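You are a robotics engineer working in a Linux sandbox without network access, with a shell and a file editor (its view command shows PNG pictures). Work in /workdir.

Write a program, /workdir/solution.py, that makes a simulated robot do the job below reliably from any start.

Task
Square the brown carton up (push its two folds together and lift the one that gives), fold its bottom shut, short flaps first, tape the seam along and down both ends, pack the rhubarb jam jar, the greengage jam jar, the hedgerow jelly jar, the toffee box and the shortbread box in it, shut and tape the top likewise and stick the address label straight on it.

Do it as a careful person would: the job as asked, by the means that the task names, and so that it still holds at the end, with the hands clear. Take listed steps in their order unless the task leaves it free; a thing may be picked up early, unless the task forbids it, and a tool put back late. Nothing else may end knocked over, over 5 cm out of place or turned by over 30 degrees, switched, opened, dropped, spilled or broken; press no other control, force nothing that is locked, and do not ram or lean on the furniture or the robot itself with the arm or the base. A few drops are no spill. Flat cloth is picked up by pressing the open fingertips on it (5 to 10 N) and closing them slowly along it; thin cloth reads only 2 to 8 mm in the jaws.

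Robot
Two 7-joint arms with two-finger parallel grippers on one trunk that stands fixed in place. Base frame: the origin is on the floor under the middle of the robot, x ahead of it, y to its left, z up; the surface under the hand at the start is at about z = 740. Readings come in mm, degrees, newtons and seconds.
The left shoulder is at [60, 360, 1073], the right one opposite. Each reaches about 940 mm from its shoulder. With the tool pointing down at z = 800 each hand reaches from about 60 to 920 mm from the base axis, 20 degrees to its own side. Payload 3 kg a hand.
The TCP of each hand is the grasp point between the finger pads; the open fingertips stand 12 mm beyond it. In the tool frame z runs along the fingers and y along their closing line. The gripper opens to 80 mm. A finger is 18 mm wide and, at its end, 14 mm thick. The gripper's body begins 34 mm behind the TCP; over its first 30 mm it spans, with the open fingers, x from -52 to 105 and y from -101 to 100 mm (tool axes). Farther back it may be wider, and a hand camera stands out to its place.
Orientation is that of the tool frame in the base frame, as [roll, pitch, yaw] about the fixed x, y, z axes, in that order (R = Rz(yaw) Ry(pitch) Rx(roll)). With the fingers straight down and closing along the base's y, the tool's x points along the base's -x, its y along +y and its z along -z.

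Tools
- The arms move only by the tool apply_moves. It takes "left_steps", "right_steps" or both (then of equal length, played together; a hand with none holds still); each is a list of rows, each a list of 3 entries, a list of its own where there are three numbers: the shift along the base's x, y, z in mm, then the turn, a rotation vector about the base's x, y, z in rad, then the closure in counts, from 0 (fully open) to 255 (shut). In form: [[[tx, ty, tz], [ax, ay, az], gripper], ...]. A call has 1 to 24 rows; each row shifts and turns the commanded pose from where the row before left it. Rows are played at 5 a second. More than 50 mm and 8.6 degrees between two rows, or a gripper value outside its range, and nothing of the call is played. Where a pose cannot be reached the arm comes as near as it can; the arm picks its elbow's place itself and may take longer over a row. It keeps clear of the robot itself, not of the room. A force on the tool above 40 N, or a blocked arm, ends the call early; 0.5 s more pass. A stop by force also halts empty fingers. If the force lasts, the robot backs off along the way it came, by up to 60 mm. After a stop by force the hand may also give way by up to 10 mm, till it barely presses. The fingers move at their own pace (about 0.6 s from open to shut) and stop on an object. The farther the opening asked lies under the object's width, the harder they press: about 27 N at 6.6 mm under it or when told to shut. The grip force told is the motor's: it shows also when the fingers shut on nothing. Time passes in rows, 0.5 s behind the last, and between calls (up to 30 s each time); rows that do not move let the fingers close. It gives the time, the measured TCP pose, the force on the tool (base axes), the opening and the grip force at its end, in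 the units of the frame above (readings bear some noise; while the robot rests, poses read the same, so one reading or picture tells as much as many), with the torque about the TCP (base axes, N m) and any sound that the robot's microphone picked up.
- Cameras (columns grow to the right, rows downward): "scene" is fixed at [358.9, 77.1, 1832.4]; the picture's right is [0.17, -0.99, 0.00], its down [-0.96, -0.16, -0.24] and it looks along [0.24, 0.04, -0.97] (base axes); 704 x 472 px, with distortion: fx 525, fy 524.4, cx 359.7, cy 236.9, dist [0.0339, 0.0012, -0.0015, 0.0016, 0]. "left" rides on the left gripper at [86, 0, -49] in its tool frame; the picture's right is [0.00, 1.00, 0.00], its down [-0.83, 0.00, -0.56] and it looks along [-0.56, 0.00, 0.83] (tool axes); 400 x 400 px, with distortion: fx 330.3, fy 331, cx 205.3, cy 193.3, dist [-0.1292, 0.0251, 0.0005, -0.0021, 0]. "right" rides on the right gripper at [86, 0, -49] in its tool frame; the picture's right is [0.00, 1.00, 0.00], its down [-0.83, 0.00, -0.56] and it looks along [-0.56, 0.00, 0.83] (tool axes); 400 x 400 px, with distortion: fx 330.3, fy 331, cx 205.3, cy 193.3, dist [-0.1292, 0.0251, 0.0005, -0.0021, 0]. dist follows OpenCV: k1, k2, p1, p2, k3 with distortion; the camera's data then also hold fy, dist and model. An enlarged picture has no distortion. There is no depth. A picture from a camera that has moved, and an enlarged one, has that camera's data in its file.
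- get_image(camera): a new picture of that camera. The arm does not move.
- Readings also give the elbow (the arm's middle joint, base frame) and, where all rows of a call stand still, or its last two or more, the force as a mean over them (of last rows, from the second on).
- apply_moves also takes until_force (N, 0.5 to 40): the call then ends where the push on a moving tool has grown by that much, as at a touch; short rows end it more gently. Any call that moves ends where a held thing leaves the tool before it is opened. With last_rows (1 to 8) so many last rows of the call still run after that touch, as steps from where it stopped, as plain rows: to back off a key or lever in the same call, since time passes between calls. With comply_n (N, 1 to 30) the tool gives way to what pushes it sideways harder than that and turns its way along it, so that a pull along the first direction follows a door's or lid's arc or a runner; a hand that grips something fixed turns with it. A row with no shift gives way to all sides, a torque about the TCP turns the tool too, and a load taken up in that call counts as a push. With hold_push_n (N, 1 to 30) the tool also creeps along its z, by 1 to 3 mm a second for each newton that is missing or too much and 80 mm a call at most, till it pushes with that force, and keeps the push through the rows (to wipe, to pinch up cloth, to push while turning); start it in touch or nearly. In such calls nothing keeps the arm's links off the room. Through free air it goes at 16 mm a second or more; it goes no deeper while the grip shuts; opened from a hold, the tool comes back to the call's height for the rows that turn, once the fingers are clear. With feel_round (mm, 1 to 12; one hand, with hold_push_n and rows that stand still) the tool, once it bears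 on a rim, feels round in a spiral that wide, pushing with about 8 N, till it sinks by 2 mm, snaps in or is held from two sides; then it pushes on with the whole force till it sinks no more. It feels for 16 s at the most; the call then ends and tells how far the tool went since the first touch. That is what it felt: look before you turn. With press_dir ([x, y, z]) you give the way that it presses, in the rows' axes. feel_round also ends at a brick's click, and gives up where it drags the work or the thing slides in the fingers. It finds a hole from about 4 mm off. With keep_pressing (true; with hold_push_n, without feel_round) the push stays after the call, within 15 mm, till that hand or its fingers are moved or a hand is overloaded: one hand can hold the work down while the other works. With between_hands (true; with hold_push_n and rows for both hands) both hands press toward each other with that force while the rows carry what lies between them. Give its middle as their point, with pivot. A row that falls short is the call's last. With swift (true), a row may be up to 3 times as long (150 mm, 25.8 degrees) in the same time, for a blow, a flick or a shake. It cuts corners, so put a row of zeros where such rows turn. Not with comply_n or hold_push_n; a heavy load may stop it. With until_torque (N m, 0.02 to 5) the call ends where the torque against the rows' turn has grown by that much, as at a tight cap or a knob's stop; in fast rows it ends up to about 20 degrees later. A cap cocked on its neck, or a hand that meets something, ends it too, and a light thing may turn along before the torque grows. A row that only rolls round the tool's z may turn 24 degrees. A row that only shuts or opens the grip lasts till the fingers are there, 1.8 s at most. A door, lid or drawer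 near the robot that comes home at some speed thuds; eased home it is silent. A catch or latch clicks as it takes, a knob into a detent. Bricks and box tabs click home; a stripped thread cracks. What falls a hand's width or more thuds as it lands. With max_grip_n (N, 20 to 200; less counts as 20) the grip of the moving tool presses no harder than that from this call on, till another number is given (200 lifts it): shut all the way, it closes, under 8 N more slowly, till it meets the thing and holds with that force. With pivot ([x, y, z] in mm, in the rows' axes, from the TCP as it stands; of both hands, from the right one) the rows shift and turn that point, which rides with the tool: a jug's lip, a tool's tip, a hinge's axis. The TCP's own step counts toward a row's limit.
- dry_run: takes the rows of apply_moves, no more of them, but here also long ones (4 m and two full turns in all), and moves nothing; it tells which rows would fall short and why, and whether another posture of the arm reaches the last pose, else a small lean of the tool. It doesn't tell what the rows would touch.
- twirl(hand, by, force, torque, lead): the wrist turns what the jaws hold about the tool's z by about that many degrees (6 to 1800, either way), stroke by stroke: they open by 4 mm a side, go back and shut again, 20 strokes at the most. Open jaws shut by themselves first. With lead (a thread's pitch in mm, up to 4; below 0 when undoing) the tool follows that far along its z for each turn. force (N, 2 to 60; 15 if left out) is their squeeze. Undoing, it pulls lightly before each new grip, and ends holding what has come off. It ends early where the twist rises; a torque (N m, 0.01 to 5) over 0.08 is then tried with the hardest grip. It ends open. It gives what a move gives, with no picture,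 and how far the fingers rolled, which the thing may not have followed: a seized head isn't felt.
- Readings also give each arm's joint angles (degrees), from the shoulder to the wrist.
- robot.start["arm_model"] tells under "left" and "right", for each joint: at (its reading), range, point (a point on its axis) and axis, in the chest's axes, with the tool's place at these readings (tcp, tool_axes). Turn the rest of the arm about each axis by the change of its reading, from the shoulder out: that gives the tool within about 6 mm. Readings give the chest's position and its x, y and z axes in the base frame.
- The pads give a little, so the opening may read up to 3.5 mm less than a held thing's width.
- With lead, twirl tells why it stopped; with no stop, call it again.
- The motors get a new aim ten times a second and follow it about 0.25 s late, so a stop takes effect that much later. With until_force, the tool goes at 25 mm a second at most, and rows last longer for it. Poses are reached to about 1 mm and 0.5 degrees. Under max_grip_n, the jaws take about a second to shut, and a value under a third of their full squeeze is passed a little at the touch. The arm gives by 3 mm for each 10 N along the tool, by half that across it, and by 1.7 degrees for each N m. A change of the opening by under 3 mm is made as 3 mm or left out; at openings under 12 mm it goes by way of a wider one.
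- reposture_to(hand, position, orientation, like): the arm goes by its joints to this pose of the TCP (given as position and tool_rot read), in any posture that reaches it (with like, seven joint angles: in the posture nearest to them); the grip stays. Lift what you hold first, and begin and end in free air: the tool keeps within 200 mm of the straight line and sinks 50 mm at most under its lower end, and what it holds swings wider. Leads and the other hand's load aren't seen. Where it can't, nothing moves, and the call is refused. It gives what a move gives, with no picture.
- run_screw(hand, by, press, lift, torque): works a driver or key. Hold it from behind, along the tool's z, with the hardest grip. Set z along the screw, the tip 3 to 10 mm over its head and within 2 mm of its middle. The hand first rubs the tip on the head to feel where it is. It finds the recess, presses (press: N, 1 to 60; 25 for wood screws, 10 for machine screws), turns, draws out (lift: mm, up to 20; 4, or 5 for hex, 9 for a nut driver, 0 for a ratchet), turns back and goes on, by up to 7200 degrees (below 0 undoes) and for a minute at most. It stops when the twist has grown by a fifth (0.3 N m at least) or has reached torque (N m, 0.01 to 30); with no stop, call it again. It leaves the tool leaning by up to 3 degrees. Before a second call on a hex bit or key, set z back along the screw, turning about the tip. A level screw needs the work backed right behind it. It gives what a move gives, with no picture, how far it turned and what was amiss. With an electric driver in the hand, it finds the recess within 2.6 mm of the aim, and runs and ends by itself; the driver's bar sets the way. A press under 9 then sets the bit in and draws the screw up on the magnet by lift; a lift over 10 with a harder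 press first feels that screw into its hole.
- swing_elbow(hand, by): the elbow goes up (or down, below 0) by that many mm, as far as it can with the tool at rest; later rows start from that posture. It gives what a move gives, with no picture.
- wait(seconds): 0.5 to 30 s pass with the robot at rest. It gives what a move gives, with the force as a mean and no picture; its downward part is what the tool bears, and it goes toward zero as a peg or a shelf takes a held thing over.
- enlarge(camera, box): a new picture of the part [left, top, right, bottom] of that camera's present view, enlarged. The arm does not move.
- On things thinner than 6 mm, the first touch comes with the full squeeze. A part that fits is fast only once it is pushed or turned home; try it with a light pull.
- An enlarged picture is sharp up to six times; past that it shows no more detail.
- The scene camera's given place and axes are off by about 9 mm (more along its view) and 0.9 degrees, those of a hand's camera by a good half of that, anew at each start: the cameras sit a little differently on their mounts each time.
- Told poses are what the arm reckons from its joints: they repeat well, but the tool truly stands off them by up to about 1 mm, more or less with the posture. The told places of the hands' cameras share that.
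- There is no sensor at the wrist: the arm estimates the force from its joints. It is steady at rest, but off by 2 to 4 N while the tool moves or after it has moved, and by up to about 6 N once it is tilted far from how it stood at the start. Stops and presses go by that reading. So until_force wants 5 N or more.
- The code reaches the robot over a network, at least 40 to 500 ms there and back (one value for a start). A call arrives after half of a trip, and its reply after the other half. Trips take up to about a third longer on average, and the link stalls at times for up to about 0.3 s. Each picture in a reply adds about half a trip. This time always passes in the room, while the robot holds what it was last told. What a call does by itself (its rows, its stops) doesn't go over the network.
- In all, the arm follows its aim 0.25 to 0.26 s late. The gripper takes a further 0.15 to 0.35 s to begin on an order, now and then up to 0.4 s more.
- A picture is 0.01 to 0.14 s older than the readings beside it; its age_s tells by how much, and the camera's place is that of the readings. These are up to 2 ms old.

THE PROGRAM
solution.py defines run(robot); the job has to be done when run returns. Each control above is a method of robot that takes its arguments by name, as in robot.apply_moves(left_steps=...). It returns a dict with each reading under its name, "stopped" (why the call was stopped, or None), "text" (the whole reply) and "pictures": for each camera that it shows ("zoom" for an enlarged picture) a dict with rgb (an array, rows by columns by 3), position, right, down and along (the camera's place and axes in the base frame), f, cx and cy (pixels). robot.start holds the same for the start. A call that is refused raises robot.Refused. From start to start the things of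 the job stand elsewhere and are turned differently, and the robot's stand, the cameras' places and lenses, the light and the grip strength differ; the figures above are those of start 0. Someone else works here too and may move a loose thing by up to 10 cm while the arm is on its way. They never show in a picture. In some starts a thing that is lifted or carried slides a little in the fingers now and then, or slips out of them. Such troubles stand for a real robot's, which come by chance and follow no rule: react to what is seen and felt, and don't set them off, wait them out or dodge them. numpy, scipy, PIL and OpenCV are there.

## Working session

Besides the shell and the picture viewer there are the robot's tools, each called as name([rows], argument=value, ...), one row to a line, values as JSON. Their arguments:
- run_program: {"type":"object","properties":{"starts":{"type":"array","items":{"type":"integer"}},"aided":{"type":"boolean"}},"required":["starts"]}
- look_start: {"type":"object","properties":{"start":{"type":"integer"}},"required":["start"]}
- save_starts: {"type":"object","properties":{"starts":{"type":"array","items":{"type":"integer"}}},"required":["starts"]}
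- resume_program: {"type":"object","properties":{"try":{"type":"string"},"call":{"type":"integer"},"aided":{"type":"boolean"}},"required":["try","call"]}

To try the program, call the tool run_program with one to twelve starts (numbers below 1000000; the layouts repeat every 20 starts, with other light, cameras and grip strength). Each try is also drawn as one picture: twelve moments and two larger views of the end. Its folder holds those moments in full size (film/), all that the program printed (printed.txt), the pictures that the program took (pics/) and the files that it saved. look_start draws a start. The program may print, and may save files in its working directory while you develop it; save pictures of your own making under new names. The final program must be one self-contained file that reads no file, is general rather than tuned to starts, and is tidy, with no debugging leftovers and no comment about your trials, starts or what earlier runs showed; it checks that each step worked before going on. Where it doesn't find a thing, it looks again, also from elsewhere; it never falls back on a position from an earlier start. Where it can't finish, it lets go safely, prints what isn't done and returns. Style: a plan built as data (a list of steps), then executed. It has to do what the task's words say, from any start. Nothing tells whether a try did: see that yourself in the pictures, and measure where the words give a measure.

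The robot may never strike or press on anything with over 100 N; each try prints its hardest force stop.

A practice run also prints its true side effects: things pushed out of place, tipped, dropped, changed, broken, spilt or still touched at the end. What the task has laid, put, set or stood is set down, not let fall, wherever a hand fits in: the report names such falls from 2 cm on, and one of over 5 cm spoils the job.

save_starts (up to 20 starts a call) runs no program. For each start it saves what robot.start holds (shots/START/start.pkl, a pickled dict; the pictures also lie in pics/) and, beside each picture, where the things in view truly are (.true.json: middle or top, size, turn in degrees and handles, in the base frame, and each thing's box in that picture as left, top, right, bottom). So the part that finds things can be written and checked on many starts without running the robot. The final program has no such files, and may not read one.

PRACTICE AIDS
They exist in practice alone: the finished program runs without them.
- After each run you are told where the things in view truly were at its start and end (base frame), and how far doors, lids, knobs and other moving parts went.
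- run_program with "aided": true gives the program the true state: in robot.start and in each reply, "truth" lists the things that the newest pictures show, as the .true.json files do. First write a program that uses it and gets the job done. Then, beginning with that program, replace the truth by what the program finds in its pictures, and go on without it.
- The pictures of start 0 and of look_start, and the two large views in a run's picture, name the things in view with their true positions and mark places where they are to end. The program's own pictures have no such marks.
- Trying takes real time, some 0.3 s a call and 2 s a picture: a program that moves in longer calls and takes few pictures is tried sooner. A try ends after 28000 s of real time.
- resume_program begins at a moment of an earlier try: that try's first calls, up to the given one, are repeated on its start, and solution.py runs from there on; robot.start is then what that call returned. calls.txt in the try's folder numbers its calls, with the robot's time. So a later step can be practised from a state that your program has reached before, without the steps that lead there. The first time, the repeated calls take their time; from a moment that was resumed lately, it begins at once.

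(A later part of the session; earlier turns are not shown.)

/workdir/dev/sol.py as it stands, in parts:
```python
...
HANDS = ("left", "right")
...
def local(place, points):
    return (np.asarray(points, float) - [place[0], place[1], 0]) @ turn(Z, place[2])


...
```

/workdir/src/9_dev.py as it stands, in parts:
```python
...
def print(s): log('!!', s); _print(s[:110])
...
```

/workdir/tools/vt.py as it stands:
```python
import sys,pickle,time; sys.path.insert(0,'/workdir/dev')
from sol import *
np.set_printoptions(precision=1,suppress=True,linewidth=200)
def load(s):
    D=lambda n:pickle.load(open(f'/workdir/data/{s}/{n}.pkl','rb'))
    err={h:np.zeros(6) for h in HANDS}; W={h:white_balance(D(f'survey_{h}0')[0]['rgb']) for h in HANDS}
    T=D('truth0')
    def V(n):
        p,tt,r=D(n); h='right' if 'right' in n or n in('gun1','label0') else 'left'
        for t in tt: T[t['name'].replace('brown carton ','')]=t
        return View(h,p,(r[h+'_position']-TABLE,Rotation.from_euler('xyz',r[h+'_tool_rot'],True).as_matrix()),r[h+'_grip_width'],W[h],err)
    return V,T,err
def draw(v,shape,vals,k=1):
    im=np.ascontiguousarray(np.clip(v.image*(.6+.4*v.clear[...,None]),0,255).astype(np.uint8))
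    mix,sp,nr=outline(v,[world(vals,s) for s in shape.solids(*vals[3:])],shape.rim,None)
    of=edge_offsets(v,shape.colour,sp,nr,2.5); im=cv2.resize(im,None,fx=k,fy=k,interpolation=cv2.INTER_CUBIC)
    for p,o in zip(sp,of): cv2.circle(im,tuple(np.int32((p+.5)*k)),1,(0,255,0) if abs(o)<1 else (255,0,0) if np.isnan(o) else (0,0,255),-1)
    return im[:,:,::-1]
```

```bash
cd /workdir && cat src/70_tape.py src/9_dev.py tools/build.py tools/sm.sh tools/lg.sh
```

```text
# ------------------------------------------------------------------ tape and label

GRIP = np.array([-37.0, -16, 29])           # where the gun is held, in its frame as it lies
HANDLE, ROLLER_RADIUS = 22, 12.5
LEVER = np.array([176.5, -34, 0])           # from the grip to the roller
SHUT_FLAPS = (90, 90, 90, 90)
TAIL = 58                                   # how far the tape runs down each end

# The right arm's joints, elbow out, for pointing ahead at the feeder and over the carton.
PEELING, LAYING = [-80, 45, 60, 145, -135, 35, -10], [-10, 40, 60, 120, -100, 55, 28]


def take_gun(job):
    """Find the gun and close the right hand on its handle."""
    arms, grasp = job.arms, Pose(GRIP, down(), OPEN)
    for _ in range(4):
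        last = job.gun
        arms.travel(220, last, right=moved(grasp, 150 * Z))
        job.gun = pinpoint(job, "right", "tape gun", tape_gun(), last)[0]
        if near(job.gun, last, 20, 12):
            break
    if job.gun_home is None:
        job.gun_home = job.gun.copy()
    arms.drive("right", [moved(grasp, 45 * Z)], job.gun)
    arms.drive("right", [grasp], job.gun, step=7)
    if abs(arms.grip("right", SHUT) - HANDLE) > 3:
        arms.drive("right", [opened(arms.aim["right"], OPEN), at(job.gun, moved(grasp, 150 * Z))], step=20)
        raise Trouble("the gun's handle is not between the fingers")
    job.held = Held("right", at(job.gun, grasp), job.gun)


def gun_axes(lean):
    """The upright gun: nose down at lean 0, nose ahead at 90, the roll on the far or upper side."""
    return np.column_stack([[sin(lean), 0, -cos(lean)], [cos(lean), 0, sin(lean)], -Y])


def carry_gun(job, path):
    job.arms.drive("right", path, step=30, sweep=6, rest=2)
    if job.arms.measured("right").opening < HANDLE - 6:
        raise Slipped("the gun has slipped out")


def tape_seam(job, attempt, hinge):
    """Roll the tape up the far end, along the seam and down the near end, and cut it there."""
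    arms, top = job.arms, hinge + CARD / 2
    if not job.anchor:
        locate_carton(job, standing_carton(hinge, SHUT_FLAPS), SHUT_FLAPS)
        arms.travel(hinge + 130, job.carton, left=astride(hinge + 85), right=Pose(np.array([0, -300, 330.0]), down(70), OPEN))
    hold_shut(job, hinge, 4)
    expect_flaps(job, hinge, SHUT_FLAPS, "the flaps are not shut", hands=["right"])
    take_gun(job)
    carton, lever = job.carton, LEVER.copy()

    def rolling(x, z, facing, lean, press=0, gap=0):
        """The roller on the point x, z (from the top) of a face, set deeper by what arm and grip give."""
        normal, gun = np.array([cos(facing), 0, sin(facing)]), gun_axes(lean)
        sideways = np.cross(gun[:, 2], unit(gun @ lever))
        give = 0.45 * normal + 1.05 * sideways * (sideways @ normal)
        roller = [x, 0, top + z] + normal * (ROLLER_RADIUS + gap) - press * give
        return at(carton, Pose(roller - gun @ lever, gun @ down(), SHUT))

    def roll(*points, step=4, sweep=3):
        arms.drive("right", [rolling(*point) for point in points], step=step, sweep=sweep, rest=2)

    def bear_on(x, z, facing, lean, press):
        """Step toward a face till the roller comes no nearer, learn where it sits in the grip, and press."""
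        normal, last = np.array([cos(facing), 0, sin(facing)]), np.inf
        for gap in span(4, -20, 4):
            roll((x, z, facing, lean, 0, gap))
            hand = arms.measured("right")
            height = (local(carton, hand.p + hand.R @ down() @ lever) - [x, 0, top + z]) @ normal
            if last - height < 2:
                lever[:] -= (height - ROLLER_RADIUS + 1) * (normal @ gun_axes(lean))
                return roll((x, z, facing, lean, press))
            last = height
        raise Trouble("the roller does not meet the carton where it should")

    lifted = opened(moved(arms.aim["right"], 100 * Z), SHUT)
    carry_gun(job, [lifted, Pose(raised(lifted, 280).p + 30 * Y, gun_axes(90) @ down(), SHUT),
                    at(carton, Pose(np.array([160, -225, top + 200]), gun_axes(20) @ down(), SHUT)),
                    rolling(OUTER_L, 40, 0, -5, gap=18), rolling(OUTER_L, -TAIL, 0, -5, gap=12)])
    arms.sounds.clear()
    bear_on(OUTER_L, -TAIL, 0, -5, 6)
    roll((OUTER_L, -8, 0, -5, 6), step=6)
    roll((OUTER_L, -4, 0, -5, 0, 1), *((OUTER_L, 0, facing, -3, 0, 2) for facing in (0, 30, 60, 90)), (110, 0, 90, 0, 0, 3))
    bear_on(108, 0, 90, 0, 10)
    roll((40, 0, 90, 0, 10), step=6)
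    require(any("rip" in sound for sound in arms.sounds), "the tape does not unroll")

    beside, job.anchor = flap_pose(Y, HALF_W, hinge, 90, 18, 50), None
    arms.drive("left", [astride(top + 18), moved(astride(top + 48), 60 * Y),
                        Pose(np.array([-40, 140, top + 70]), down(-90), OPEN), moved(beside, 30 * Z), moved(beside, 3 * Z)],
               carton, step=20)
    arms.drive("left", [moved(beside, -7 * Z)], carton, step=3, rest=2)

    roll((-30, 0, 90, 20, 10), (-105, 0, 90, 62, 6), step=8)
    roll((-114, 0, 90, 65, 6), (-115, 0, 115, 68, 4), (-117, -2, 140, 70, 1), (-OUTER_L, -4, 160, 72, 0, 1),
         (-OUTER_L, -6, 180, 75, 0, 1.5), (-OUTER_L, -12, 180, 75, 0, 4))
    bear_on(-OUTER_L, -12, 180, 75, 7)
    roll((-OUTER_L, -TAIL, 180, 72, 7), step=6)
    arms.sounds.clear()
    for lean in (42, 36, 30):
        roll((-OUTER_L, -TAIL, 180, lean, 6), step=6, sweep=2)
        if any("snap" in sound for sound in arms.sounds):
            break
    else:
        raise Trouble("the blade does not cut the tape")
    roll((-OUTER_L, -TAIL, 180, lean, 0, 35), step=6)
    roll((-OUTER_L, -20, 180, 45, 0, 45), (-OUTER_L, 90, 180, 45, 0, 45), step=10)
    arms.drive("left", [moved(beside, 40 * Z), Pose(np.array([0, 260, top + 160]), down(-90), OPEN)], carton, step=20)


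def put_gun_back(job, attempt, hinge):
    """Lay the gun down where it was taken from."""
    arms = job.arms
    rest = at(job.gun_home, Pose(GRIP, down(), SHUT))
    if job.held:
        way = [at(job.carton, Pose(np.array([-60, -230, hinge + 190.0]), gun_axes(90) @ down(), SHUT)), raised(rest, 210)]
    else:
        take_gun(job)
        way = [raised(arms.aim["right"], 110), raised(rest, 110)]
    carry_gun(job, way + [moved(rest, 35 * Z)])
    arms.drive("right", [moved(rest, Z)], step=6)
    arms.grip("right", OPEN)
    job.held = None
    arms.drive("right", [moved(arms.aim["right"], 150 * Z)])
    job.gun = pinpoint(job, "right", "tape gun", tape_gun(), job.gun_home)[0]
    require(near(job.gun, job.gun_home, 25, 15), "the gun does not lie in its place")
    job.gun_home = None


def check_tape(job, attempt, hinge):
    """With both hands off, the flaps have to stay shut, and tape has to show along the seam and down both ends."""
    arms, top = job.arms, hinge + CARD / 2
    expect_flaps(job, hinge, SHUT_FLAPS, "the tape does not hold the flaps shut", 12)
    arms.reposture("right", Pose(np.array([450.0, -400, 380]), down(45), OPEN))
    for end, azimuth in ((-1, 0), (1, 180)):
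        arms.travel(top + 120, job.carton, left=camera_pose([end * OUTER_L, 0, top], azimuth, 45, 260))
        view = arms.look("left")
        for line in (lattice(end * span(0, 110, 10), [0], [top]), lattice([end * OUTER_L], [0], top - span(10, 45, 5))):
            stripes = world(job.carton, line + lattice([0], [-8, 8, -45, 45], [0])[:, None])
            logs = np.log(pick(view.image, view.project(stripes)) + 4)
            contrast = np.linalg.norm(logs[:2].mean(0) - logs[2:].mean(0), axis=1)
            require(np.sort(contrast)[1] > 0.14, "the tape does not run the whole way")


def label_pose(x, z, pitch, opening):
    """The right hand pointing ahead and down by the pitch, one finger over the other."""
    return Pose(np.array([x, 0, z], float), turn(Y, pitch - 90) @ down(90), opening)


def stick_label(job, attempt):
    """Peel the label off by its free end, lay it lengthwise on the right flap and press it down."""
    arms = job.arms
    for _ in range(3):
        last = job.label
        arms.travel(280, right=camera_pose(world(last, 75 * Z), 90, 11, 240))
        view = arms.look("right")
        guess = search([view], label_feeder(), around(last, 120, 4), span(-30, 30, 3))[0]
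        job.label, quality = fit([view], address_label(75), guess, [15, 15, 6], (5, 2.5))
        if near(job.label, last, 25, 20):
            break
    require(quality[0] > 0.6, "the label is not on its feeder")
    arms.reposture("right", at(job.label, label_pose(-70, 240, 50, 50)), PEELING)
    arms.drive("right", [label_pose(x, z, 50, 50) for x, z in ((-90, 170), (-90, 89), (-45, 89))], job.label, step=12, rest=2)
    arms.drive("right", [label_pose(-37, 111, 50, 50)], job.label, step=5, rest=1)
    arms.grip("right", SHUT, max_grip_n=20)
    arms.drive("right", [label_pose(-20, 159, 50, SHUT), label_pose(-10, 229, 50, SHUT)], job.label, step=8, rest=1)

    top = UPRIGHT + CARD / 2
    flap = np.array([*world(job.carton, [0, -38, 0])[:2], job.carton[2]])
    arms.drive("right", [raised(arms.aim["right"], 290)])
    arms.reposture("right", at(flap, label_pose(-27, 290, 40, SHUT)), LAYING)
    arms.drive("right", [label_pose(-27, top + 80, 40, SHUT)], flap, step=20, rest=2)
    arms.drive("right", [label_pose(x, top + z, pitch, SHUT) for x, z, pitch in ((-27, 68, 40), (-40, 48, 45), (-47, 30, 50))],
               flap, step=4, rest=1)
    arms.grip("right", 12)
    arms.drive("right", [label_pose(-70, top + 30, 50, 12)], flap, step=3, rest=1)
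    arms.drive("right", [label_pose(-90, top + 90, 50, 12)], flap, step=10)
    for x in (38, 0, -38):
        press = Pose(np.array([x, 0, top + 9]), turn(X, 10) @ down(90), 8)
        arms.drive("right", [moved(press, 25 * Z)], flap, step=20)
        arms.drive("right", [press], flap, step=5, rest=3)
        arms.drive("right", [moved(press, 25 * Z)], flap, step=10)


def check_label(job, attempt):
    arms, top = job.arms, UPRIGHT + CARD / 2
    aimed = np.array([*world(job.carton, [0, -38, 0])[:2], job.carton[2]])
    arms.travel(260, right=camera_pose(world(aimed, top * Z), 90, 20, 260))
    view = arms.look("right")
    guess = search([view], address_label(top), around(aimed, 40, 3))[0]
    place, quality = fit([view], address_label(top), guess, [15, 15, 6], (5, 2.5))
    require(quality[0] > 0.5 and near(place, aimed, 25, 6), "the label is not straight on the carton")


import pickle, os, sys, traceback, copy, time
np.set_printoptions(precision=1, suppress=True, linewidth=200)
OPT = dict(a.split('=') for a in DEV_ARGS if '=' in a)
LOG = open('log.txt', 'w', buffering=1)
def log(*a): LOG.write(" ".join(map(str, a)) + "\n")
def f0(v): return ','.join(f'{x:.0f}' for x in v)
class Spy:
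    def __init__(s, robot, n):
        s._r = robot; s.n = n; s.start = robot.start; s.Refused = robot.Refused; s.T = {}; s.seen = {}; s.note(robot.start); s.step = ''
    def note(s, r):
        s.now = {t['name'].replace('brown carton ', ''): t for t in r.get('truth') or []}; s.T.update(s.now)
        for k in s.now: s.seen[k] = s.n
    def state(s):
        ab = {'back': 'B', 'front': 'F', 'left': 'L', 'right': 'R', 'bottom': 'b', 'top': 't', 'flap': '', 'wall': 'w'}
        c = s.now.get('brown carton')
        return (f"({f0(c['centre'])} y{c['yaw']:.1f} t{c['tilt']:.0f}) " if c else '') + ' '.join(f"{''.join(ab.get(w, w) for w in n.split())}{v['now']:.0f}" for n, v in sorted(s.now.items()) if 'now' in v and abs(v['now']) > 2)
    def __getattr__(s, name):
        def call(**kw):
            s.n += 1
            try: r = getattr(s._r, name)(**kw)
            except s._r.Refused as e:
                log(s.n, name, 'REFUSED', e); raise
            s.note(r)
            if 'left_position' in r and name != 'get_image':
                fr = [f for f in traceback.extract_stack()[:-1] if f.name not in ('call', 'play', 'move', 'drive', 'both', 'grip', 'travel', 'reposture', 'wait', 'roll')][-1]
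                o = f'{s.n} {fr.name}:{fr.lineno} {name[:4]}'
                for h in HANDS:
                    if h + '_steps' in kw or kw.get('hand') == h:
                        o += f" |{h[0]} {f0(r[h + '_position'] - TABLE)} F{f0(r[h + '_ft_force'])} w{r[h + '_grip_width']:.0f} q{f0(r[h + '_joint angles'])}"
                        if r[h + '_grasp_force'] > 8:
                            R = Rotation.from_euler('xyz', r[h + '_tool_rot'], True).as_matrix()
                            for k, t in ((k, t) for k, t in s.now.items() if 'centre' in t):
                                d = (np.array(t['centre']) - r[h + '_position']) @ R
                                if 'now' not in t and k != 'brown carton' and np.linalg.norm(d) < 62: o += f" <{k[:4]} {f0(d)} t{t['tilt']:.0f}>"
                log(o, s.state(), [l for l in r['text'].splitlines() if l.startswith('heard')] or '', r['stopped'] or '')
            return r
        return call
_look = Arms.look
def look(self, hand):
    v = _look(self, hand); spy = self.robot; os.makedirs('views', exist_ok=True)
    pickle.dump((hand, self.reading['pictures'][hand], tuple(self.measured(hand)), self.gains[hand], dict(self.mount_error), dict(spy.T), dict(spy.seen), spy.step), open(f'views/{spy.n:03d}.pkl', 'wb'))
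    return v
Arms.look = look
_fit = fit
def fit(views, shape, guess, *a, **k):
    v, q = _fit(views, shape, guess, *a, **k); log('   fit', shape.colour, np.array(guess), '->', v, (q * 100).round().astype(int)); return v, q
_req = require
def require(c, complaint):
    fr = sys._getframe(1)
    if fr.f_code.co_name == 'expect_flaps': log('   flaps', fr.f_locals['angles'], np.array(fr.f_locals['changes']))
    if fr.f_code.co_name == 'check_tape': log('   tape', (fr.f_locals['contrast'] * 100).round().astype(int))
    _req(c, complaint)
_perform, _Job, _run = perform, Job, run
def perform(job, step, attempt):
    spy = job.arms.robot; i = [s.name + str(s.arguments) for s in ALL].index(step.name + str(step.arguments))
    if i >= int(OPT.get('until', 99)): raise StopIteration
    state = {k: v for k, v in job.__dict__.items() if k not in ('arms', 'views')}
    state['anchor'] = job.anchor and tuple(job.anchor); state['held'] = job.held and (job.held[0], tuple(job.held[1]), job.held[2])
    if not attempt: pickle.dump((spy.n, state, dict(aim={h: tuple(p) for h, p in job.arms.aim.items()}, gains=job.arms.gains, mount_error=job.arms.mount_error)), open(f'state{i}.pkl', 'wb'))
    spy.step = i; log(f'== {i} {step.name} @{spy.n} t={job.arms.reading["clock"]:.0f}', 'AGAIN' if attempt else '')
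    ok = _perform(job, step, attempt)
    log('   est', job.carton, 'goods', {k[:4]: (v[:2] - spy.T[k]['centre'][:2]).round().tolist() for k, v in job.goods.items() if k in spy.T})
    return ok
ALL = list(PLAN)
def Job(robot):
    first, n = 0, 0
    if 'from' in OPT:
        src, first = OPT['from'].split(':'); first = int(first)
        n, state, armstate = pickle.load(open(f'/workdir/runs/{src}/state{first}.pkl', 'rb'))
    job = _Job(Spy(robot, n))
    if 'from' in OPT:
        job.__dict__.update(state); aim = armstate.pop('aim'); job.arms.__dict__.update(armstate); job.arms.aim = {h: Pose(*p) for h, p in aim.items()}
        job.anchor = job.anchor and Pose(*job.anchor); job.held = job.held and Held(job.held[0], Pose(*job.held[1]), job.held[2])
    PLAN[:] = [s._replace(tries=min(s.tries, int(OPT.get('tries', 99)))) if s.tries <= 3 else s for s in ALL[first:]]
    return job
_print = print
def print(s): log('!!', s); _print(s[:110])
def run(robot):
    try: _run(robot)
    except StopIteration: _print('stopped')
    except Exception: _print(traceback.format_exc()[-600:])
import sys,glob
parts=sorted(glob.glob('/workdir/src/[1-8]*.py'))
s=''.join(open(p).read() for p in parts)
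open('/workdir/dev/sol.py','w').write(s)
if len(sys.argv)>1:
    if sys.argv[1]=='final': open('/workdir/solution.py','w').write(s)
    else: open('/workdir/solution.py','w').write(s+'\n\nDEV_ARGS='+repr(sys.argv[1:])+'\n'+open('/workdir/src/9_dev.py').read())
#!/bin/bash
# summary of runs
for d in /workdir/runs/$1*; do echo "$(basename $d): $(tail -n 400 $d/log.txt | grep '^==' | tail -1)"; grep -E "^==|^!!|snap|thud|crack" $d/log.txt | awk '/^==/{s=$2;next} /^!!/{print "  ["s"]",substr($0,4,90);next} {match($0,/heard[^]]*/); h=substr($0,RSTART+7,RLENGTH-8); if(!(h=="snap" && $2~/tape_seam/)) print "  ["s"]",$1,$2,h}'; done
#!/bin/bash
# lg.sh RUN FROMSTEP [TOSTEP] [width]
awk -v a="$2" -v b="${3:-99}" '/^== /{on=($2>=a && $2<=b)} on' /workdir/runs/$1*/log.txt | grep -v locate_carton | uniq | sed -E "$([ -z "$Q" ] && echo 's/ q[-0-9,]+//g;') s/ appl//; s/ [BLR]w(8[5-9]|9[0-5])//g; s/ [BFLR]b(89|90|91)//g; s/ goods .*//; s/fold_//; s/_flaps//; s/ +/ /g" | cut -c1-${4:-190}
```

```bash
cd /workdir && cat src/30_vision.py tools/parktest.py; nproc
```

```text
# ------------------------------------------------------------------ vision

# Ranges of log(red / green) and log(green / blue) after white balance, and the mix of the
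# channels that drops at the thing's outline.
COLOURS = {"card": ((0.11, 0.29), (0.16, 0.42), (1, 0, -1)),
           "ink": ((0.07, 0.80), (0.07, 1.00), (1, 0, -1)),
           "gold": ((0.00, 0.19), (0.30, 0.72), (0.4, 0.6, -1)),
           "yellow": ((0.08, 0.30), (0.66, 1.60), (0.4, 0.6, -1)),
           "blue": ((-0.70, -0.14), (-0.80, -0.26), (-1, 0, 1)),
           "red": ((0.33, 1.60), (-0.20, 0.20), (1, -1.8, 0.8)),
           "dark": ((-0.18, 0.01), (-0.22, -0.04), None),
           "white": ((-0.07, 0.07), (-0.09, 0.10), (0.3, 0.4, 0.3))}
CANVAS, MIDDLE = 440, 220.0


def white_balance(rgb):
    """Channel gains that make the table top, the largest bright and even patch, grey."""
    image = cv2.GaussianBlur(rgb.astype(np.float32), (0, 0), 1.5)
    level, kernel = image.min(2), np.ones((9, 9))
    even = cv2.morphologyEx(level, cv2.MORPH_GRADIENT, kernel) < 0.1 * level
    bright = even & (level > np.percentile(level, 70))
    unclipped = bright & (image.max(2) < 245)
    grey = np.median(image[unclipped if unclipped.sum() > 2000 else bright], axis=0)
    return grey.mean() / grey


class View:
    """A hand camera's picture, freed of distortion, and where it was taken from."""

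    def __init__(self, hand, picture, tool, opening, gains, mount_error):
        self.hand, self.focal, self.mount_error = hand, picture["f"], mount_error
        self.origin = picture["position"] - TABLE
        self.axes = np.column_stack([picture["right"], picture["down"], picture["along"]])
        lens = np.array([[picture["f"], 0, picture["cx"]], [0, picture["fy"], picture["cy"]], [0, 0, 1]])
        ideal = np.array([[self.focal, 0, MIDDLE], [0, self.focal, MIDDLE], [0, 0, 1]])
        u, v = cv2.initUndistortRectifyMap(lens, np.array(picture["dist"], float), None, ideal,
                                           (CANVAS, CANVAS), cv2.CV_32FC1)
        raw = cv2.remap(picture["rgb"].astype(np.float32), u, v, cv2.INTER_LINEAR, borderMode=cv2.BORDER_REPLICATE)
        self.glare = raw.max(2) > 247
        self.image = cv2.GaussianBlur(raw * np.float32(gains), (0, 0), 0.6)
        rows, columns = picture["rgb"].shape[:2]
        self.clear = np.float32((u > 1) & (v > 1) & (u < columns - 2) & (v < rows - 2))
        self.clear[[0, -1]] = self.clear[:, [0, -1]] = 0
        for side in (1, -1):
            finger = np.vstack([lattice([-13, 13], [opening / 2 - 3, opening / 2 + 19], [15]),
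                                lattice([-15, 15], [opening / 2 - 3, opening / 2 + 31], [-22, -34])])
            corners = self.project(finger * [1, side, 1] @ tool[1].T + tool[0])
            cv2.fillConvexPoly(self.clear, cv2.convexHull(np.int32(corners)), 0)
        self.masks = {}

    def project(self, points, error=None):
        error = self.mount_error[self.hand] if error is None else error
        seen = ((points - self.origin) @ self.axes - error[:3]) @ Rotation.from_rotvec(error[3:], True).as_matrix()
        return MIDDLE + self.focal * seen[..., :2] / np.maximum(seen[..., 2:], 1)

    def mask(self, colour):
        if colour not in self.masks:
            logs = np.log(cv2.GaussianBlur(self.image, (0, 0), 0.6) + 4)
            (a0, a1), (b0, b1), _ = COLOURS[colour]
            a, b = logs[..., 0] - logs[..., 1], logs[..., 1] - logs[..., 2]
            mask = (a > a0) & (a < a1) & (b > b0) & (b < b1)
            if colour == "gold":
                mask |= self.gleam(mask | (self.glare & (b > 0.1)))
            if colour == "white":
                mask |= self.glare
            self.masks[colour] = np.float32(mask)
        return self.masks[colour]

    def gleam(self, gold):
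        """Glare on the lids: small overexposed patches that are mostly ringed with gold."""
        count, labels = cv2.connectedComponents(np.uint8(self.glare))
        rims = cv2.dilate(np.float32(labels), np.ones((5, 5))).astype(int) * ~self.glare
        ringed = np.bincount(rims[gold], minlength=count) > 0.4 * np.bincount(rims.ravel(), minlength=count)
        ringed[0] = False
        return cv2.morphologyEx(np.uint8(ringed[labels] | gold), cv2.MORPH_CLOSE, np.ones((3, 3))) > 0


def pick(image, pixels):
    """Values of an image at the nearest pixels; those outside read as its edge."""
    index = np.clip(np.rint(pixels).astype(int), 0, CANVAS - 1)
    return image[index[..., 1], index[..., 0]]


def share(views, colour, points):
    """The part of the points (last axis but one) that shows the colour, and the part in sight."""
    hits = seen = 0
    for view in views:
        pixels = view.project(points)
        clear = pick(view.clear, pixels)
        hits, seen = hits + clear * pick(view.mask(colour), pixels), seen + clear
    in_sight = (seen > 0).sum(-1)
    return (hits / np.maximum(seen, 1)).sum(-1) / np.maximum(in_sight, 0.7 * points.shape[-2]), in_sight / points.shape[-2]


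def search(views, shape, spots, yaws=None):
    """The place, out of these spots and yaws, where the shape matches best, and its score."""
    best = (-np.inf, None)
    shifts = np.column_stack([spots, np.zeros(len(spots))])[:, None]
    for yaw in shape.yaws if yaws is None else yaws:
        on = share(views, shape.colour, world((0, 0, yaw), shape.on) + shifts)[0]
        likely = np.argsort(-on)[:200]
        score = on[likely] - 0.6 * share(views, shape.colour, world((0, 0, yaw), shape.off) + shifts[likely])[0]
        if score.max() > best[0]:
            best = (score.max(), np.append(spots[likely[score.argmax()]], yaw))
    return best[1], best[0]


def around(centre, reach, step):
    return lattice(span(-reach, reach, step), span(-reach, reach, step)) + np.asarray(centre)[:2]


def silhouette(view, solids, error=None):
    cover = np.zeros((CANVAS, CANVAS), np.uint8)
    for solid in solids:
        pixels = np.clip(view.project(solid, error), -3000, 3000)
        cv2.fillConvexPoly(cover, cv2.convexHull(np.int32(np.rint(pixels * 16))), 1, shift=4)
    return cover


def coverage(views, colour, solids):
    """The pixels of the colour that the solids cover, less the other pixels that they cover."""
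    return sum((silhouette(view, solids) * view.clear * (2 * view.mask(colour) - 1)).sum() for view in views)


def outline(view, solids, lowest, error):
    """Points on the outline of the solids, as mixes of two corners, with outward image normals."""
    corners, first, found = np.vstack(solids), 0, []
    for solid in solids:
        own = np.clip(view.project(solid, error), -3000, 3000)
        hull = cv2.convexHull(np.float32(own), returnPoints=False).ravel()
        for i, j in zip(hull, np.roll(hull, 1)):
            edge = own[j] - own[i]
            length = np.linalg.norm(edge)
            if min(solid[i, 2], solid[j, 2]) >= lowest and length > 1:
                normal = np.array([edge[1], -edge[0]]) / length
                normal *= np.sign(normal @ (own[i] - own.mean(0)))
                count = max(1, int(length / 5))
                found += [(first + i, first + j, (k + 0.5) / count, *normal) for k in range(count)]
        first += len(solid)
    found = np.array(found).reshape(-1, 5)
    mix = np.zeros((len(found), len(corners)))
    for column, weight in ((0, 1 - found[:, 2]), (1, found[:, 2])):
        mix[np.arange(len(found)), found[:, column].astype(int)] = weight
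    normals, spots = found[:, 3:], view.project(mix @ corners, error)
    keep = (pick(silhouette(view, solids, error), spots + 2.5 * normals) == 0) & (pick(view.clear, spots) > 0)
    return mix[keep], spots[keep], normals[keep]


def edge_offsets(view, colour, spots, normals, reach):
    """How far along each normal the colour ends (NaN where it does not), in pixels."""
    steps = np.arange(-reach - 3, reach + 3.25, 0.5)
    probes = np.float32(spots[:, None] + steps[:, None] * normals[:, None])

    def profile(image):
        return cv2.remap(image, probes[..., 0], probes[..., 1], cv2.INTER_LINEAR)

    signal = profile(view.image @ np.float32(COLOURS[colour][2]))
    mask, clear = profile(view.mask(colour)), profile(view.clear)
    drop = signal[:, 4:-8] - signal[:, 8:-4]
    valid = (mask[:, :-12] > 0.5) & (clear[:, :-12] * clear[:, 12:] > 0.99) & (drop > 5)
    if colour != "white":
        valid &= mask[:, 12:] < 0.5
    offsets = steps[6:-6]
    peak = (drop * valid * (1 - 0.5 * (offsets / reach) ** 2)).argmax(1)
    near = np.abs(offsets - offsets[peak][:, None]) <= 1.5
    weight = near * np.maximum(drop - 0.5 * drop[np.arange(len(peak)), peak][:, None], 0)
    return np.where(valid.any(1), (weight * offsets).sum(1) / (weight.sum(1) + 1e-9), np.nan)


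def fit(views, shape, guess, spread, reaches=(10, 5, 2.5), calibrate=False):
    """Lay the shape's outline on the edges in the pictures.

    The parameters are a place and what else the shape takes; with calibrate, the cameras'
    mounting errors follow. Returns them and, for each view, the matched part of the outline.
    """
    size = len(guess)
    prior, spread = np.array(guess, float), np.array(spread, float)
    if calibrate:
        prior, spread = np.r_[prior, np.zeros(12)], np.r_[spread, np.tile([4, 4, 4, 0.5, 0.5, 0.5], 2)]

    def solids(values):
        return [world(values, solid) for solid in shape.solids(*values[3:size])]

    def error(view, values):
        return values[size:].reshape(2, 6)[HANDS.index(view.hand)] if calibrate else None

    def misses(values, matches):
        corners = np.vstack(solids(values))
        return [((view.project(mix @ corners, error(view, values)) - edges) * normals).sum(1)
                for view, mix, edges, normals, _ in matches]

    values = prior.copy()
    for reach in reaches:
        matches = []
        for view in views:
            mix, spots, normals = outline(view, solids(values), shape.rim, error(view, values))
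            offsets = edge_offsets(view, shape.colour, spots, normals, reach) if len(spots) else np.zeros(0)
            hit = ~np.isnan(offsets)
            matches.append((view, mix[hit], (spots + offsets[:, None] * normals)[hit], normals[hit], len(spots)))
        scale = reach / 5
        values = least_squares(lambda v: np.concatenate(misses(v, matches) + [0.3 * (v - prior) / spread]),
                               values, bounds=(prior - 3 * spread, prior + 3 * spread), x_scale=spread,
                               loss="cauchy", f_scale=scale, max_nfev=25).x
    return values, np.array([(np.abs(miss) < 1.5).sum() / max(match[4], 8)
                             for miss, match in zip(misses(values, matches), matches)])


def table_edges(views):
    """The x of the table's front edge and the y of its left edge: where the pale top meets the floor."""
    xs, ys = span(160, 760, 4), span(-320, 720, 4)
    pale = 0
    for view in views:
        level = view.image.mean(2)
        top = view.mask("white") * (level > 0.5 * np.percentile(level, 85))
        top = cv2.morphologyEx(top, cv2.MORPH_OPEN, np.ones((7, 7)))
        pale = np.maximum(pale, pick(top * view.clear, view.project(lattice(xs, ys, [0]))))
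    pale = pale.reshape(len(xs), len(ys))
    rows = np.flatnonzero(np.convolve(pale.mean(1) > 0.15, np.ones(8), "valid") == 8)
    if not len(rows):
        return None
    columns = np.flatnonzero(np.convolve(pale[rows[0]:].mean(0) > 0.3, np.ones(4), "valid") == 4)
    return (xs[rows[0]], ys[columns[-1] + 3]) if len(columns) else None


import sys; sys.path.insert(0,'/workdir/tools')
from vt import *
import sol,os
from multiprocessing import Pool
def base(s):
    f=f'/workdir/data/park{s}.pkl'
    if os.path.exists(f): return pickle.load(open(f,'rb'))
    V,T,err=load(s); S=[V(f'survey_{h}{i}') for i in(0,1) for h in HANDS]; [V(f'cal_right{i}') for i in range(3)]; [V('good_'+g.name[:4]) for g in GOODS]; d={}
    d['front'],d['left_edge']=table_edges(S); job=type('J',(),d); t=T['brown carton']; d['carton']=np.r_[world([*t['centre'][:2],t['yaw']+90],[0,-80,0])[:2],t['yaw']+90]
    d['gun']=search(S,tape_gun(),table_spots(job,950,550,10))[0]; d['leaflet']=search(S,leaflet(),table_spots(job,750,200,8)+[200,0])[0]
    d['label'],d['sc']=search(S,label_feeder(),table_spots(job,975,800,8)); d['goods']={g.name:np.r_[T[g.name]['centre'][:2],0 if g.tint else T[g.name]['yaw']] for g in GOODS}
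    pickle.dump(d,open(f,'wb')); return d
def one(a):
    s,seed=a; job=type('J',(),base(s)); rng=np.random.default_rng(seed); k=seed>0; t0=time.time()
    job.front+=k*rng.normal()*4; job.left_edge+=k*rng.normal()*4; job.leaflet=job.leaflet+k*rng.normal(size=3)*[8,8,2]; job.gun=job.gun+k*rng.normal(size=3)*5
    job.goods={n:p+k*rng.normal(size=3)*[1.5,1.5,0] for n,p in job.goods.items()}
    src=open('/workdir/dev/sol.py').read(); a=src.index("    y = job.gun[1] + 424"); exec('if 1:\n'+src[a:src.index('\n\n',a)],{**globals(),'job':job}); out=[]
    def aside(job,good):
        g=choose_grasp(good,job.goods[good.name],obstacles(job,others(good))); require(g,'no grasp '+good.name); p,goal=parking_place(job,good,g); job.goods[good.name]=p+k*rng.normal(size=3)*[1.5,1.5,0]; out.append(f"{good.name[0]}{'T' if g.R[2,2]>-.99 else ''}{p[0]:.0f},{p[1]:.0f}")
    sol.set_aside=aside; ok=True
    try: clear_work_spot(job,0)
    except Trouble as x: out.append(str(x).upper()); ok=False
    return ok,len(out),' '.join(map(str,[s,seed,'tab %.0f %.0f'%(job.front,job.left_edge),job.squaring_spot[:2].round(),job.taping_spot[:2].round(),*out,'%.0fs'%(time.time()-t0)]))
with Pool(os.cpu_count()) as p:
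    p.map(base,range(20)); R=p.map(one,[(s,k) for s in range(20) for k in range(int(sys.argv[1]))])
print(sum(r[0] for r in R),len(R),'moves',np.bincount([r[1] for r in R]))
for r in R:
    if not r[0] or r[1]>6 or 'v' in sys.argv: print(r[2])
2
```

```bash
cd /workdir && python3 tools/build.py && time OMP_NUM_THREADS=1 python3 tools/parktest.py 3 v 2>&1 | cut -c1-200
```

```text
58 60 moves [ 0  0  0 15 28 13  2  0  0  0  0  0  0  0  0  0  2]
0 0 tab 460 536 [600. 140.] [574. 110.] t701,486 r540,492 g743,390 h796,306 1s
0 1 tab 461 539 [600. 137.] [575. 110.] t699,483 r536,489 g747,387 h795,309 1s
0 2 tab 461 534 [600. 138.] [575. 110.] t701,484 r534,490 g743,388 h797,304 1s
1 0 tab 304 536 [500. 160.] [540. 116.] gT330,456 r647,408 s742,354 t432,504 h647,474 2s
1 1 tab 305 539 [500. 157.] [540. 113.] gT331,459 r645,405 t434,501 h645,471 1s
1 2 tab 305 534 [500. 158.] [540. 114.] gT331,460 r647,406 t432,502 h647,472 1s
2 0 tab 404 396 [569. -30.] [540.  75.] s628,340 h508,322 r442,322 t790,88 2s
2 1 tab 405 399 [570. -33.] [540.  72.] s629,337 h509,319 r443,319 t790,97 2s
2 2 tab 405 394 [570. -32.] [540.  73.] s628,338 h509,320 r443,320 t790,92 t790,92 t790,92 3s
3 0 tab 408 448 [573.  32.] [540. 110.] t645,386 r434,362 g717,290 h500,380 1s
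3 1 tab 409 451 [574.  29.] [540. 110.] t640,383 r435,359 g718,293 h495,383 1s
3 2 tab 409 446 [574.  30.] [540. 110.] t645,384 r435,360 g718,294 h501,384 1s
4 0 tab 360 492 [525.  76.] [540. 110.] s669,370 g464,424 r591,424 1s
4 1 tab 361 495 [526.  73.] [540. 110.] s664,373 g465,427 r592,427 1s
4 2 tab 361 490 [526.  74.] [537. 110.] s663,374 g465,428 r591,428 1s
5 0 tab 304 444 [500.  18.] [532. 110.] t557,376 g438,370 r695,304 sT778,262 h742,346 2s
5 1 tab 305 447 [500.  15.] [535. 110.] t560,373 g440,367 r699,301 h784,253 h784,259 h784,259 h784,259 h784,259 h784,259 h784,259 h784,259 h784,259 h784,259 h784,259 h784,259 THE GOODS DO NOT STAY OUT
5 2 tab 305 442 [500.  16.] [529. 110.] t558,374 g438,368 r689,302 h749,284 h749,284 h749,284 h749,284 h749,284 h749,284 h749,284 h749,284 h749,284 h755,284 h755,284 h755,284 THE GOODS DO NOT STAY OUT
6 0 tab 356 496 [521.  70.] [540. 110.] g382,404 s658,374 r448,422 t772,308 2s
6 1 tab 357 499 [522.  67.] [540. 110.] g383,401 s665,371 r449,419 t826,275 2s
6 2 tab 357 494 [522.  68.] [540. 110.] g383,402 s664,372 r449,420 t820,276 2s
7 0 tab 304 504 [500.  88.] [532. 110.] h563,436 gT348,388 r438,436 t713,334 s641,370 2s
7 1 tab 305 507 [500.  85.] [535. 110.] h560,439 gT343,385 gT343,385 r440,439 t711,331 s639,373 2s
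7 2 tab 305 502 [500.  86.] [529. 110.] h564,440 gT349,386 t707,332 r438,440 s641,398 2s
8 0 tab 356 440 [521.  34.] [536. 110.] g454,384 s814,336 h664,378 1s
8 1 tab 357 443 [522.  31.] [539. 110.] g455,381 s784,297 h814,357 1s
8 2 tab 357 438 [522.  32.] [533. 110.] g455,382 s784,292 h814,352 1s
9 0 tab 308 444 [500.  78.] [540. 110.] g358,376 r646,358 t700,304 h760,274 s820,316 2s
9 1 tab 309 447 [500.  75.] [540. 110.] g353,379 r647,355 t419,421 h700,301 s778,271 2s
9 2 tab 309 442 [500.  76.] [540. 110.] g353,380 r646,356 t700,302 h754,278 s826,314 2s
10 0 tab 408 388 [573. -18.] [540.  87.] g524,362 s609,362 t778,212 r729,272 2s
10 1 tab 409 391 [574. -21.] [540.  84.] g526,359 s435,347 t778,215 r724,275 2s
10 2 tab 409 386 [574. -20.] [540.  85.] g525,360 s651,360 t778,216 r718,276 2s
11 0 tab 400 544 [565. 118.] [540. 110.] t498,464 h713,368 r426,452 g761,320 1s
11 1 tab 401 547 [566. 115.] [540. 110.] t500,461 h711,365 r427,449 g621,491 1s
11 2 tab 401 542 [566. 116.] [540. 110.] t498,462 h713,366 g618,498 r427,450 1s
12 0 tab 312 440 [500.  34.] [524. 110.] s362,312 r699,294 t778,282 2s
12 1 tab 313 443 [500.  31.] [527. 110.] s357,309 r700,291 t790,261 2s
12 2 tab 313 438 [500.  32.] [521. 110.] s363,310 r694,292 t784,256 2s
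13 0 tab 256 392 [500.   6.] [500. 110.] g342,306 h659,306 s719,348 r378,360 t605,360 2s
13 1 tab 257 395 [500.   3.] [500. 108.] g344,315 h657,303 s693,369 r392,357 t772,321 2s
13 2 tab 257 390 [500.   4.] [500. 109.] g342,310 h659,304 s701,364 r384,358 t808,322 3s
14 0 tab 304 440 [500.  44.] [524. 110.] g587,396 t360,330 s677,306 h653,390 2s
14 1 tab 305 443 [500.  41.] [527. 110.] g585,393 t362,333 s681,309 h657,393 2s
14 2 tab 305 438 [500.  42.] [521. 110.] g587,394 t361,328 s671,310 h653,394 2s
15 0 tab 360 548 [525. 142.] [540. 110.] h603,492 g386,474 t458,486 r747,288 1s
15 1 tab 361 551 [526. 139.] [540. 110.] h604,489 g387,471 t459,483 r748,285 1s
15 2 tab 361 546 [526. 140.] [540. 110.] h603,490 g387,472 t459,484 r736,292 1s
16 0 tab 408 552 [573. 136.] [540. 110.] s651,484 r717,400 t434,388 1s
16 1 tab 409 555 [574. 133.] [540. 110.] s640,499 r718,403 t435,385 1s
16 2 tab 409 550 [574. 134.] [540. 110.] s651,488 r718,398 t435,386 1s
17 0 tab 304 580 [500. 194.] [516. 150.] h354,494 r438,542 s605,542 g701,398 2s
17 1 tab 305 583 [500. 191.] [519. 147.] h356,497 r440,545 s603,539 g699,395 2s
17 2 tab 305 578 [500. 192.] [513. 148.] h355,498 r438,546 s605,540 g701,396 2s
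18 0 tab 344 492 [509.  76.] [540. 110.] g448,424 s706,400 h370,406 1s
18 1 tab 345 495 [510.  73.] [540. 110.] g449,427 s706,397 h371,403 1s
18 2 tab 345 490 [510.  74.] [540. 110.] g449,428 s706,398 h371,404 1s
19 0 tab 256 548 [500. 132.] [500. 110.] r396,480 g563,480 s641,396 h354,378 t707,450 2s
19 1 tab 257 551 [500. 129.] [500. 110.] r380,477 g561,483 s639,393 h356,375 t705,441 2s
19 2 tab 257 546 [500. 130.] [500. 110.] g563,484 r378,478 s641,394 h354,376 t707,430 2s
real	0m58.336s
user	1m43.752s
sys	0m2.721s
```

```bash
cd /workdir && cat > /tmp/p5.py <<'E'
import sys; sys.path.insert(0,'/workdir/tools')
from vt import *
for s in range(20):
    d=pickle.load(open(f'/workdir/data/park{s}.pkl','rb'))
    print(s,'leaf',d['leaflet'].round(),'carton',d['carton'].round(),' '.join(f"{k[0]}{v[0]:.0f},{v[1]:.0f},{v[2]:.0f}" for k,v in d['goods'].items()))
E
python3 /tmp/p5.py; cat tools/vt.py | head -30
```

```text
0 leaf [925.  65.  -6.] carton [597.  38.  15.] r629,390,0 g727,374,0 h596,306,0 t701,473,-24 s837,418,154
1 leaf [793.  81.  -3.] carton [640.  82.   0.] r594,357,0 g315,459,0 h414,37,0 t432,256,162 s735,351,132
2 leaf [909. -91.  -3.] carton [595. -85.   0.] r456,200,0 g794,251,0 h548,253,0 t800,90,20 s628,288,106
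3 leaf [849.  89.   0.] carton [623. -21.  14.] r482,299,0 g597,236,0 h454,211,0 t644,324,15 s739,379,-131
4 leaf [ 785. -115.    6.] carton [508.  11.  -6.] r542,274,0 g466,291,0 h782,313,0 t758,396,-68 s668,318,-9
5 leaf [777. -27.   0.] carton [505.   4.  -2.] r602,257,0 g487,269,0 h709,107,0 t558,355,26 s709,211,69
6 leaf [853.  25.  -3.] carton [545.  15.   0.] r406,291,0 g404,392,0 h760,238,0 t713,130,-89 s609,351,-179
7 leaf [777.   9.   6.] carton [546.  13.   8.] r453,334,0 g339,386,0 h539,434,0 t710,333,-45 s559,284,-109
8 leaf [781.  49.  -9.] carton [507.   5.  19.] r578,411,0 g456,341,0 h707,-53,0 t723,356,65 s680,214,37
9 leaf [797.  21.  -3.] carton [415.  -6.   2.] r531,343,0 g411,378,0 h639,234,0 t395,269,79 s663,75,177
10 leaf [ 857. -123.  -12.] carton [602. -96.  -9.] r684,194,0 g541,341,0 h751,338,0 t778,214,135 s505,256,-9
11 leaf [897.  65.   0.] carton [595.  65.   0.] r455,318,0 g577,318,0 h699,328,0 t527,421,126 s680,491,79
12 leaf [769. -31.   0.] carton [501.  -4.   9.] r685,273,0 g439,388,0 h584,382,0 t675,177,-125 s388,311,-21
13 leaf [729.  25.   3.] carton [391. -62.   0.] r357,185,0 g382,315,0 h638,300,0 t664,96,-16 s456,248,98
14 leaf [ 769. -103.   -9.] carton [543. -22.   2.] r391,402,0 g586,379,0 h402,252,0 t476,333,-171 s593,269,155
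15 leaf [817.  53.   3.] carton [512. 119.   8.] r738,249,0 g399,434,0 h603,449,0 t521,397,-34 s768,426,-68
16 leaf [865. 121. -12.] carton [553.  99.  18.] r676,401,0 g504,500,0 h784,128,0 t542,387,-152 s637,486,8
17 leaf [761.  21.  -6.] carton [569. 160. -19.] r479,484,0 g429,261,0 h372,496,0 t684,483,179 s603,439,78
18 leaf [793.  53.  -3.] carton [598.  22.   1.] r718,316,0 g453,387,0 h467,267,0 t640,449,153 s615,327,-106
19 leaf [729. 189.  -6.] carton [404.  72.  11.] r396,443,0 g509,443,0 h483,334,0 t589,105,25 s612,369,-88
import sys,pickle,time; sys.path.insert(0,'/workdir/dev')
from sol import *
np.set_printoptions(precision=1,suppress=True,linewidth=200)
def load(s):
    D=lambda n:pickle.load(open(f'/workdir/data/{s}/{n}.pkl','rb'))
    err={h:np.zeros(6) for h in HANDS}; W={h:white_balance(D(f'survey_{h}0')[0]['rgb']) for h in HANDS}
    T=D('truth0')
    def V(n):
        p,tt,r=D(n); h='right' if 'right' in n or n in('gun1','label0') else 'left'
        for t in tt: T[t['name'].replace('brown carton ','')]=t
        return View(h,p,(r[h+'_position']-TABLE,Rotation.from_euler('xyz',r[h+'_tool_rot'],True).as_matrix()),r[h+'_grip_width'],W[h],err)
    return V,T,err
def draw(v,shape,vals,k=1):
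    im=np.ascontiguousarray(np.clip(v.image*(.6+.4*v.clear[...,None]),0,255).astype(np.uint8))
    mix,sp,nr=outline(v,[world(vals,s) for s in shape.solids(*vals[3:])],shape.rim,None)
    of=edge_offsets(v,shape.colour,sp,nr,2.5); im=cv2.resize(im,None,fx=k,fy=k,interpolation=cv2.INTER_CUBIC)
    for p,o in zip(sp,of): cv2.circle(im,tuple(np.int32((p+.5)*k)),1,(0,255,0) if abs(o)<1 else (255,0,0) if np.isnan(o) else (0,0,255),-1)
    return im[:,:,::-1]
```

look_start(start=5)

```text
clock: 0.0
left_position: [462.8, 286.2, 1065.3]
left_tool_rot: [-180.0, 0.0, -180.0]
left_ft_force: [0.0, 0.0, 0.0]
left_moment: [0.0, 0.0, 0.0]
left_grip_width: 80.0
left_grasp_force: 0.1
left_joint angles: [4.4, -23.8, 5.6, 144.1, 2.6, 59.6, 8.2]
left_elbow: [6.9, 355.9, 1395.1]
right_position: [482.0, -54.8, 1034.1]
right_tool_rot: [180.0, 0.0, 180.0]
right_ft_force: [0.0, 0.0, 0.0]
right_moment: [0.0, 0.0, 0.0]
right_grip_width: 80.0
right_grasp_force: 0.1
right_joint angles: [30.0, -2.2, 5.8, 126.9, 0.2, 55.3, 35.7]
right_elbow: [116.1, -318.0, 1392.1]
chest position: [0.1, 0.1, 1073.0]
chest axes: [[1.0, 0.0, 0.0], [0.0, 1.0, 0.0], [0.0, 0.0, 1.0]]
pictures: runs/060_start5/pics/000_scene.png, runs/060_start5/pics/000_right.png, runs/060_start5/pics/000_left.png
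```

View /workdir/runs/060_start5/pics/000_scene.png

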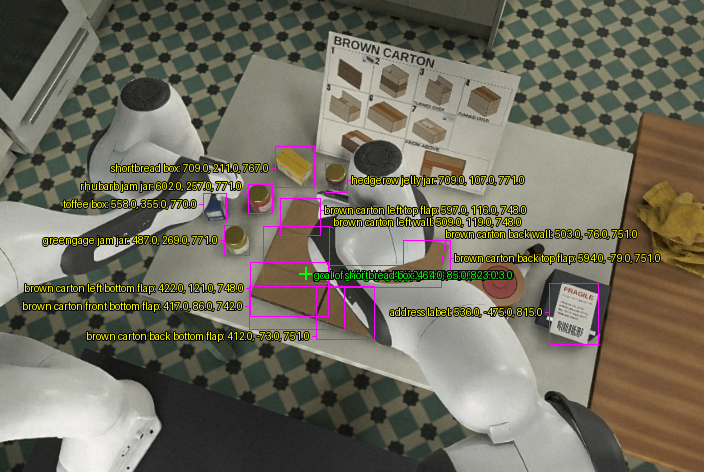

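```bash
cd /workdir && cat > /tmp/p6.py <<'E'
import sys; sys.path.insert(0,'/workdir/tools')
from vt import *
for s in range(20):
    d=pickle.load(open(f'/workdir/data/park{s}.pkl','rb')); V,T,err=load(s); [V(f'survey_{h}{i}') for i in(0,1) for h in HANDS]
    k=[n for n in T if 'leaf' in n or 'instr' in n or 'sheet' in n]
    if not s: print(list(T))
    for n in k:
        t=T[n]; print(s,n,np.round(t['centre']),t['yaw'],t.get('size'),d['leaflet'], local(d['leaflet'],t['centre']).round())
E
python3 /tmp/p6.py
```

```text
['brown carton', 'rhubarb jam jar', 'inside', 'greengage jam jar', 'hedgerow jelly jar', 'toffee box', 'shortbread box', 'address label', 'back wall', 'back top flap', 'back bottom flap', 'red tape gun', 'front top flap', 'left wall', 'left top flap', 'front bottom flap']
1 carton leaflet [882.  63. 873.] -93.0 [420.0, 193.0, 265.0] [793.   80.9  -3. ] [ 90. -13. 873.]
4 carton leaflet [ 881. -103.  873.] -81.0 [420.0, 193.0, 265.0] [ 785.2 -114.5    6. ] [ 96.   1. 873.]
7 carton leaflet [870.  25. 873.] -83.0 [420.0, 193.0, 265.0] [777.    9.1   6. ] [ 94.   6. 873.]
9 carton leaflet [883.  21. 873.] -91.0 [420.0, 193.0, 265.0] [797.   20.8  -3. ] [ 86.   5. 873.]
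13 carton leaflet [835.  37. 873.] -87.0 [420.0, 193.0, 265.0] [729.   24.6   3. ] [106.   7. 873.]
15 carton leaflet [913.  50. 873.] -90.0 [420.0, 193.0, 265.0] [817.1  53.1   3. ] [ 96.  -8. 873.]
17 carton leaflet [867.  10. 873.] -92.0 [420.0, 193.0, 265.0] [761.1  21.3  -6. ] [107.  -0. 873.]
19 carton leaflet [827. 187. 873.] -92.0 [420.0, 193.0, 265.0] [729.  188.6  -6. ] [ 98.   9. 873.]
```

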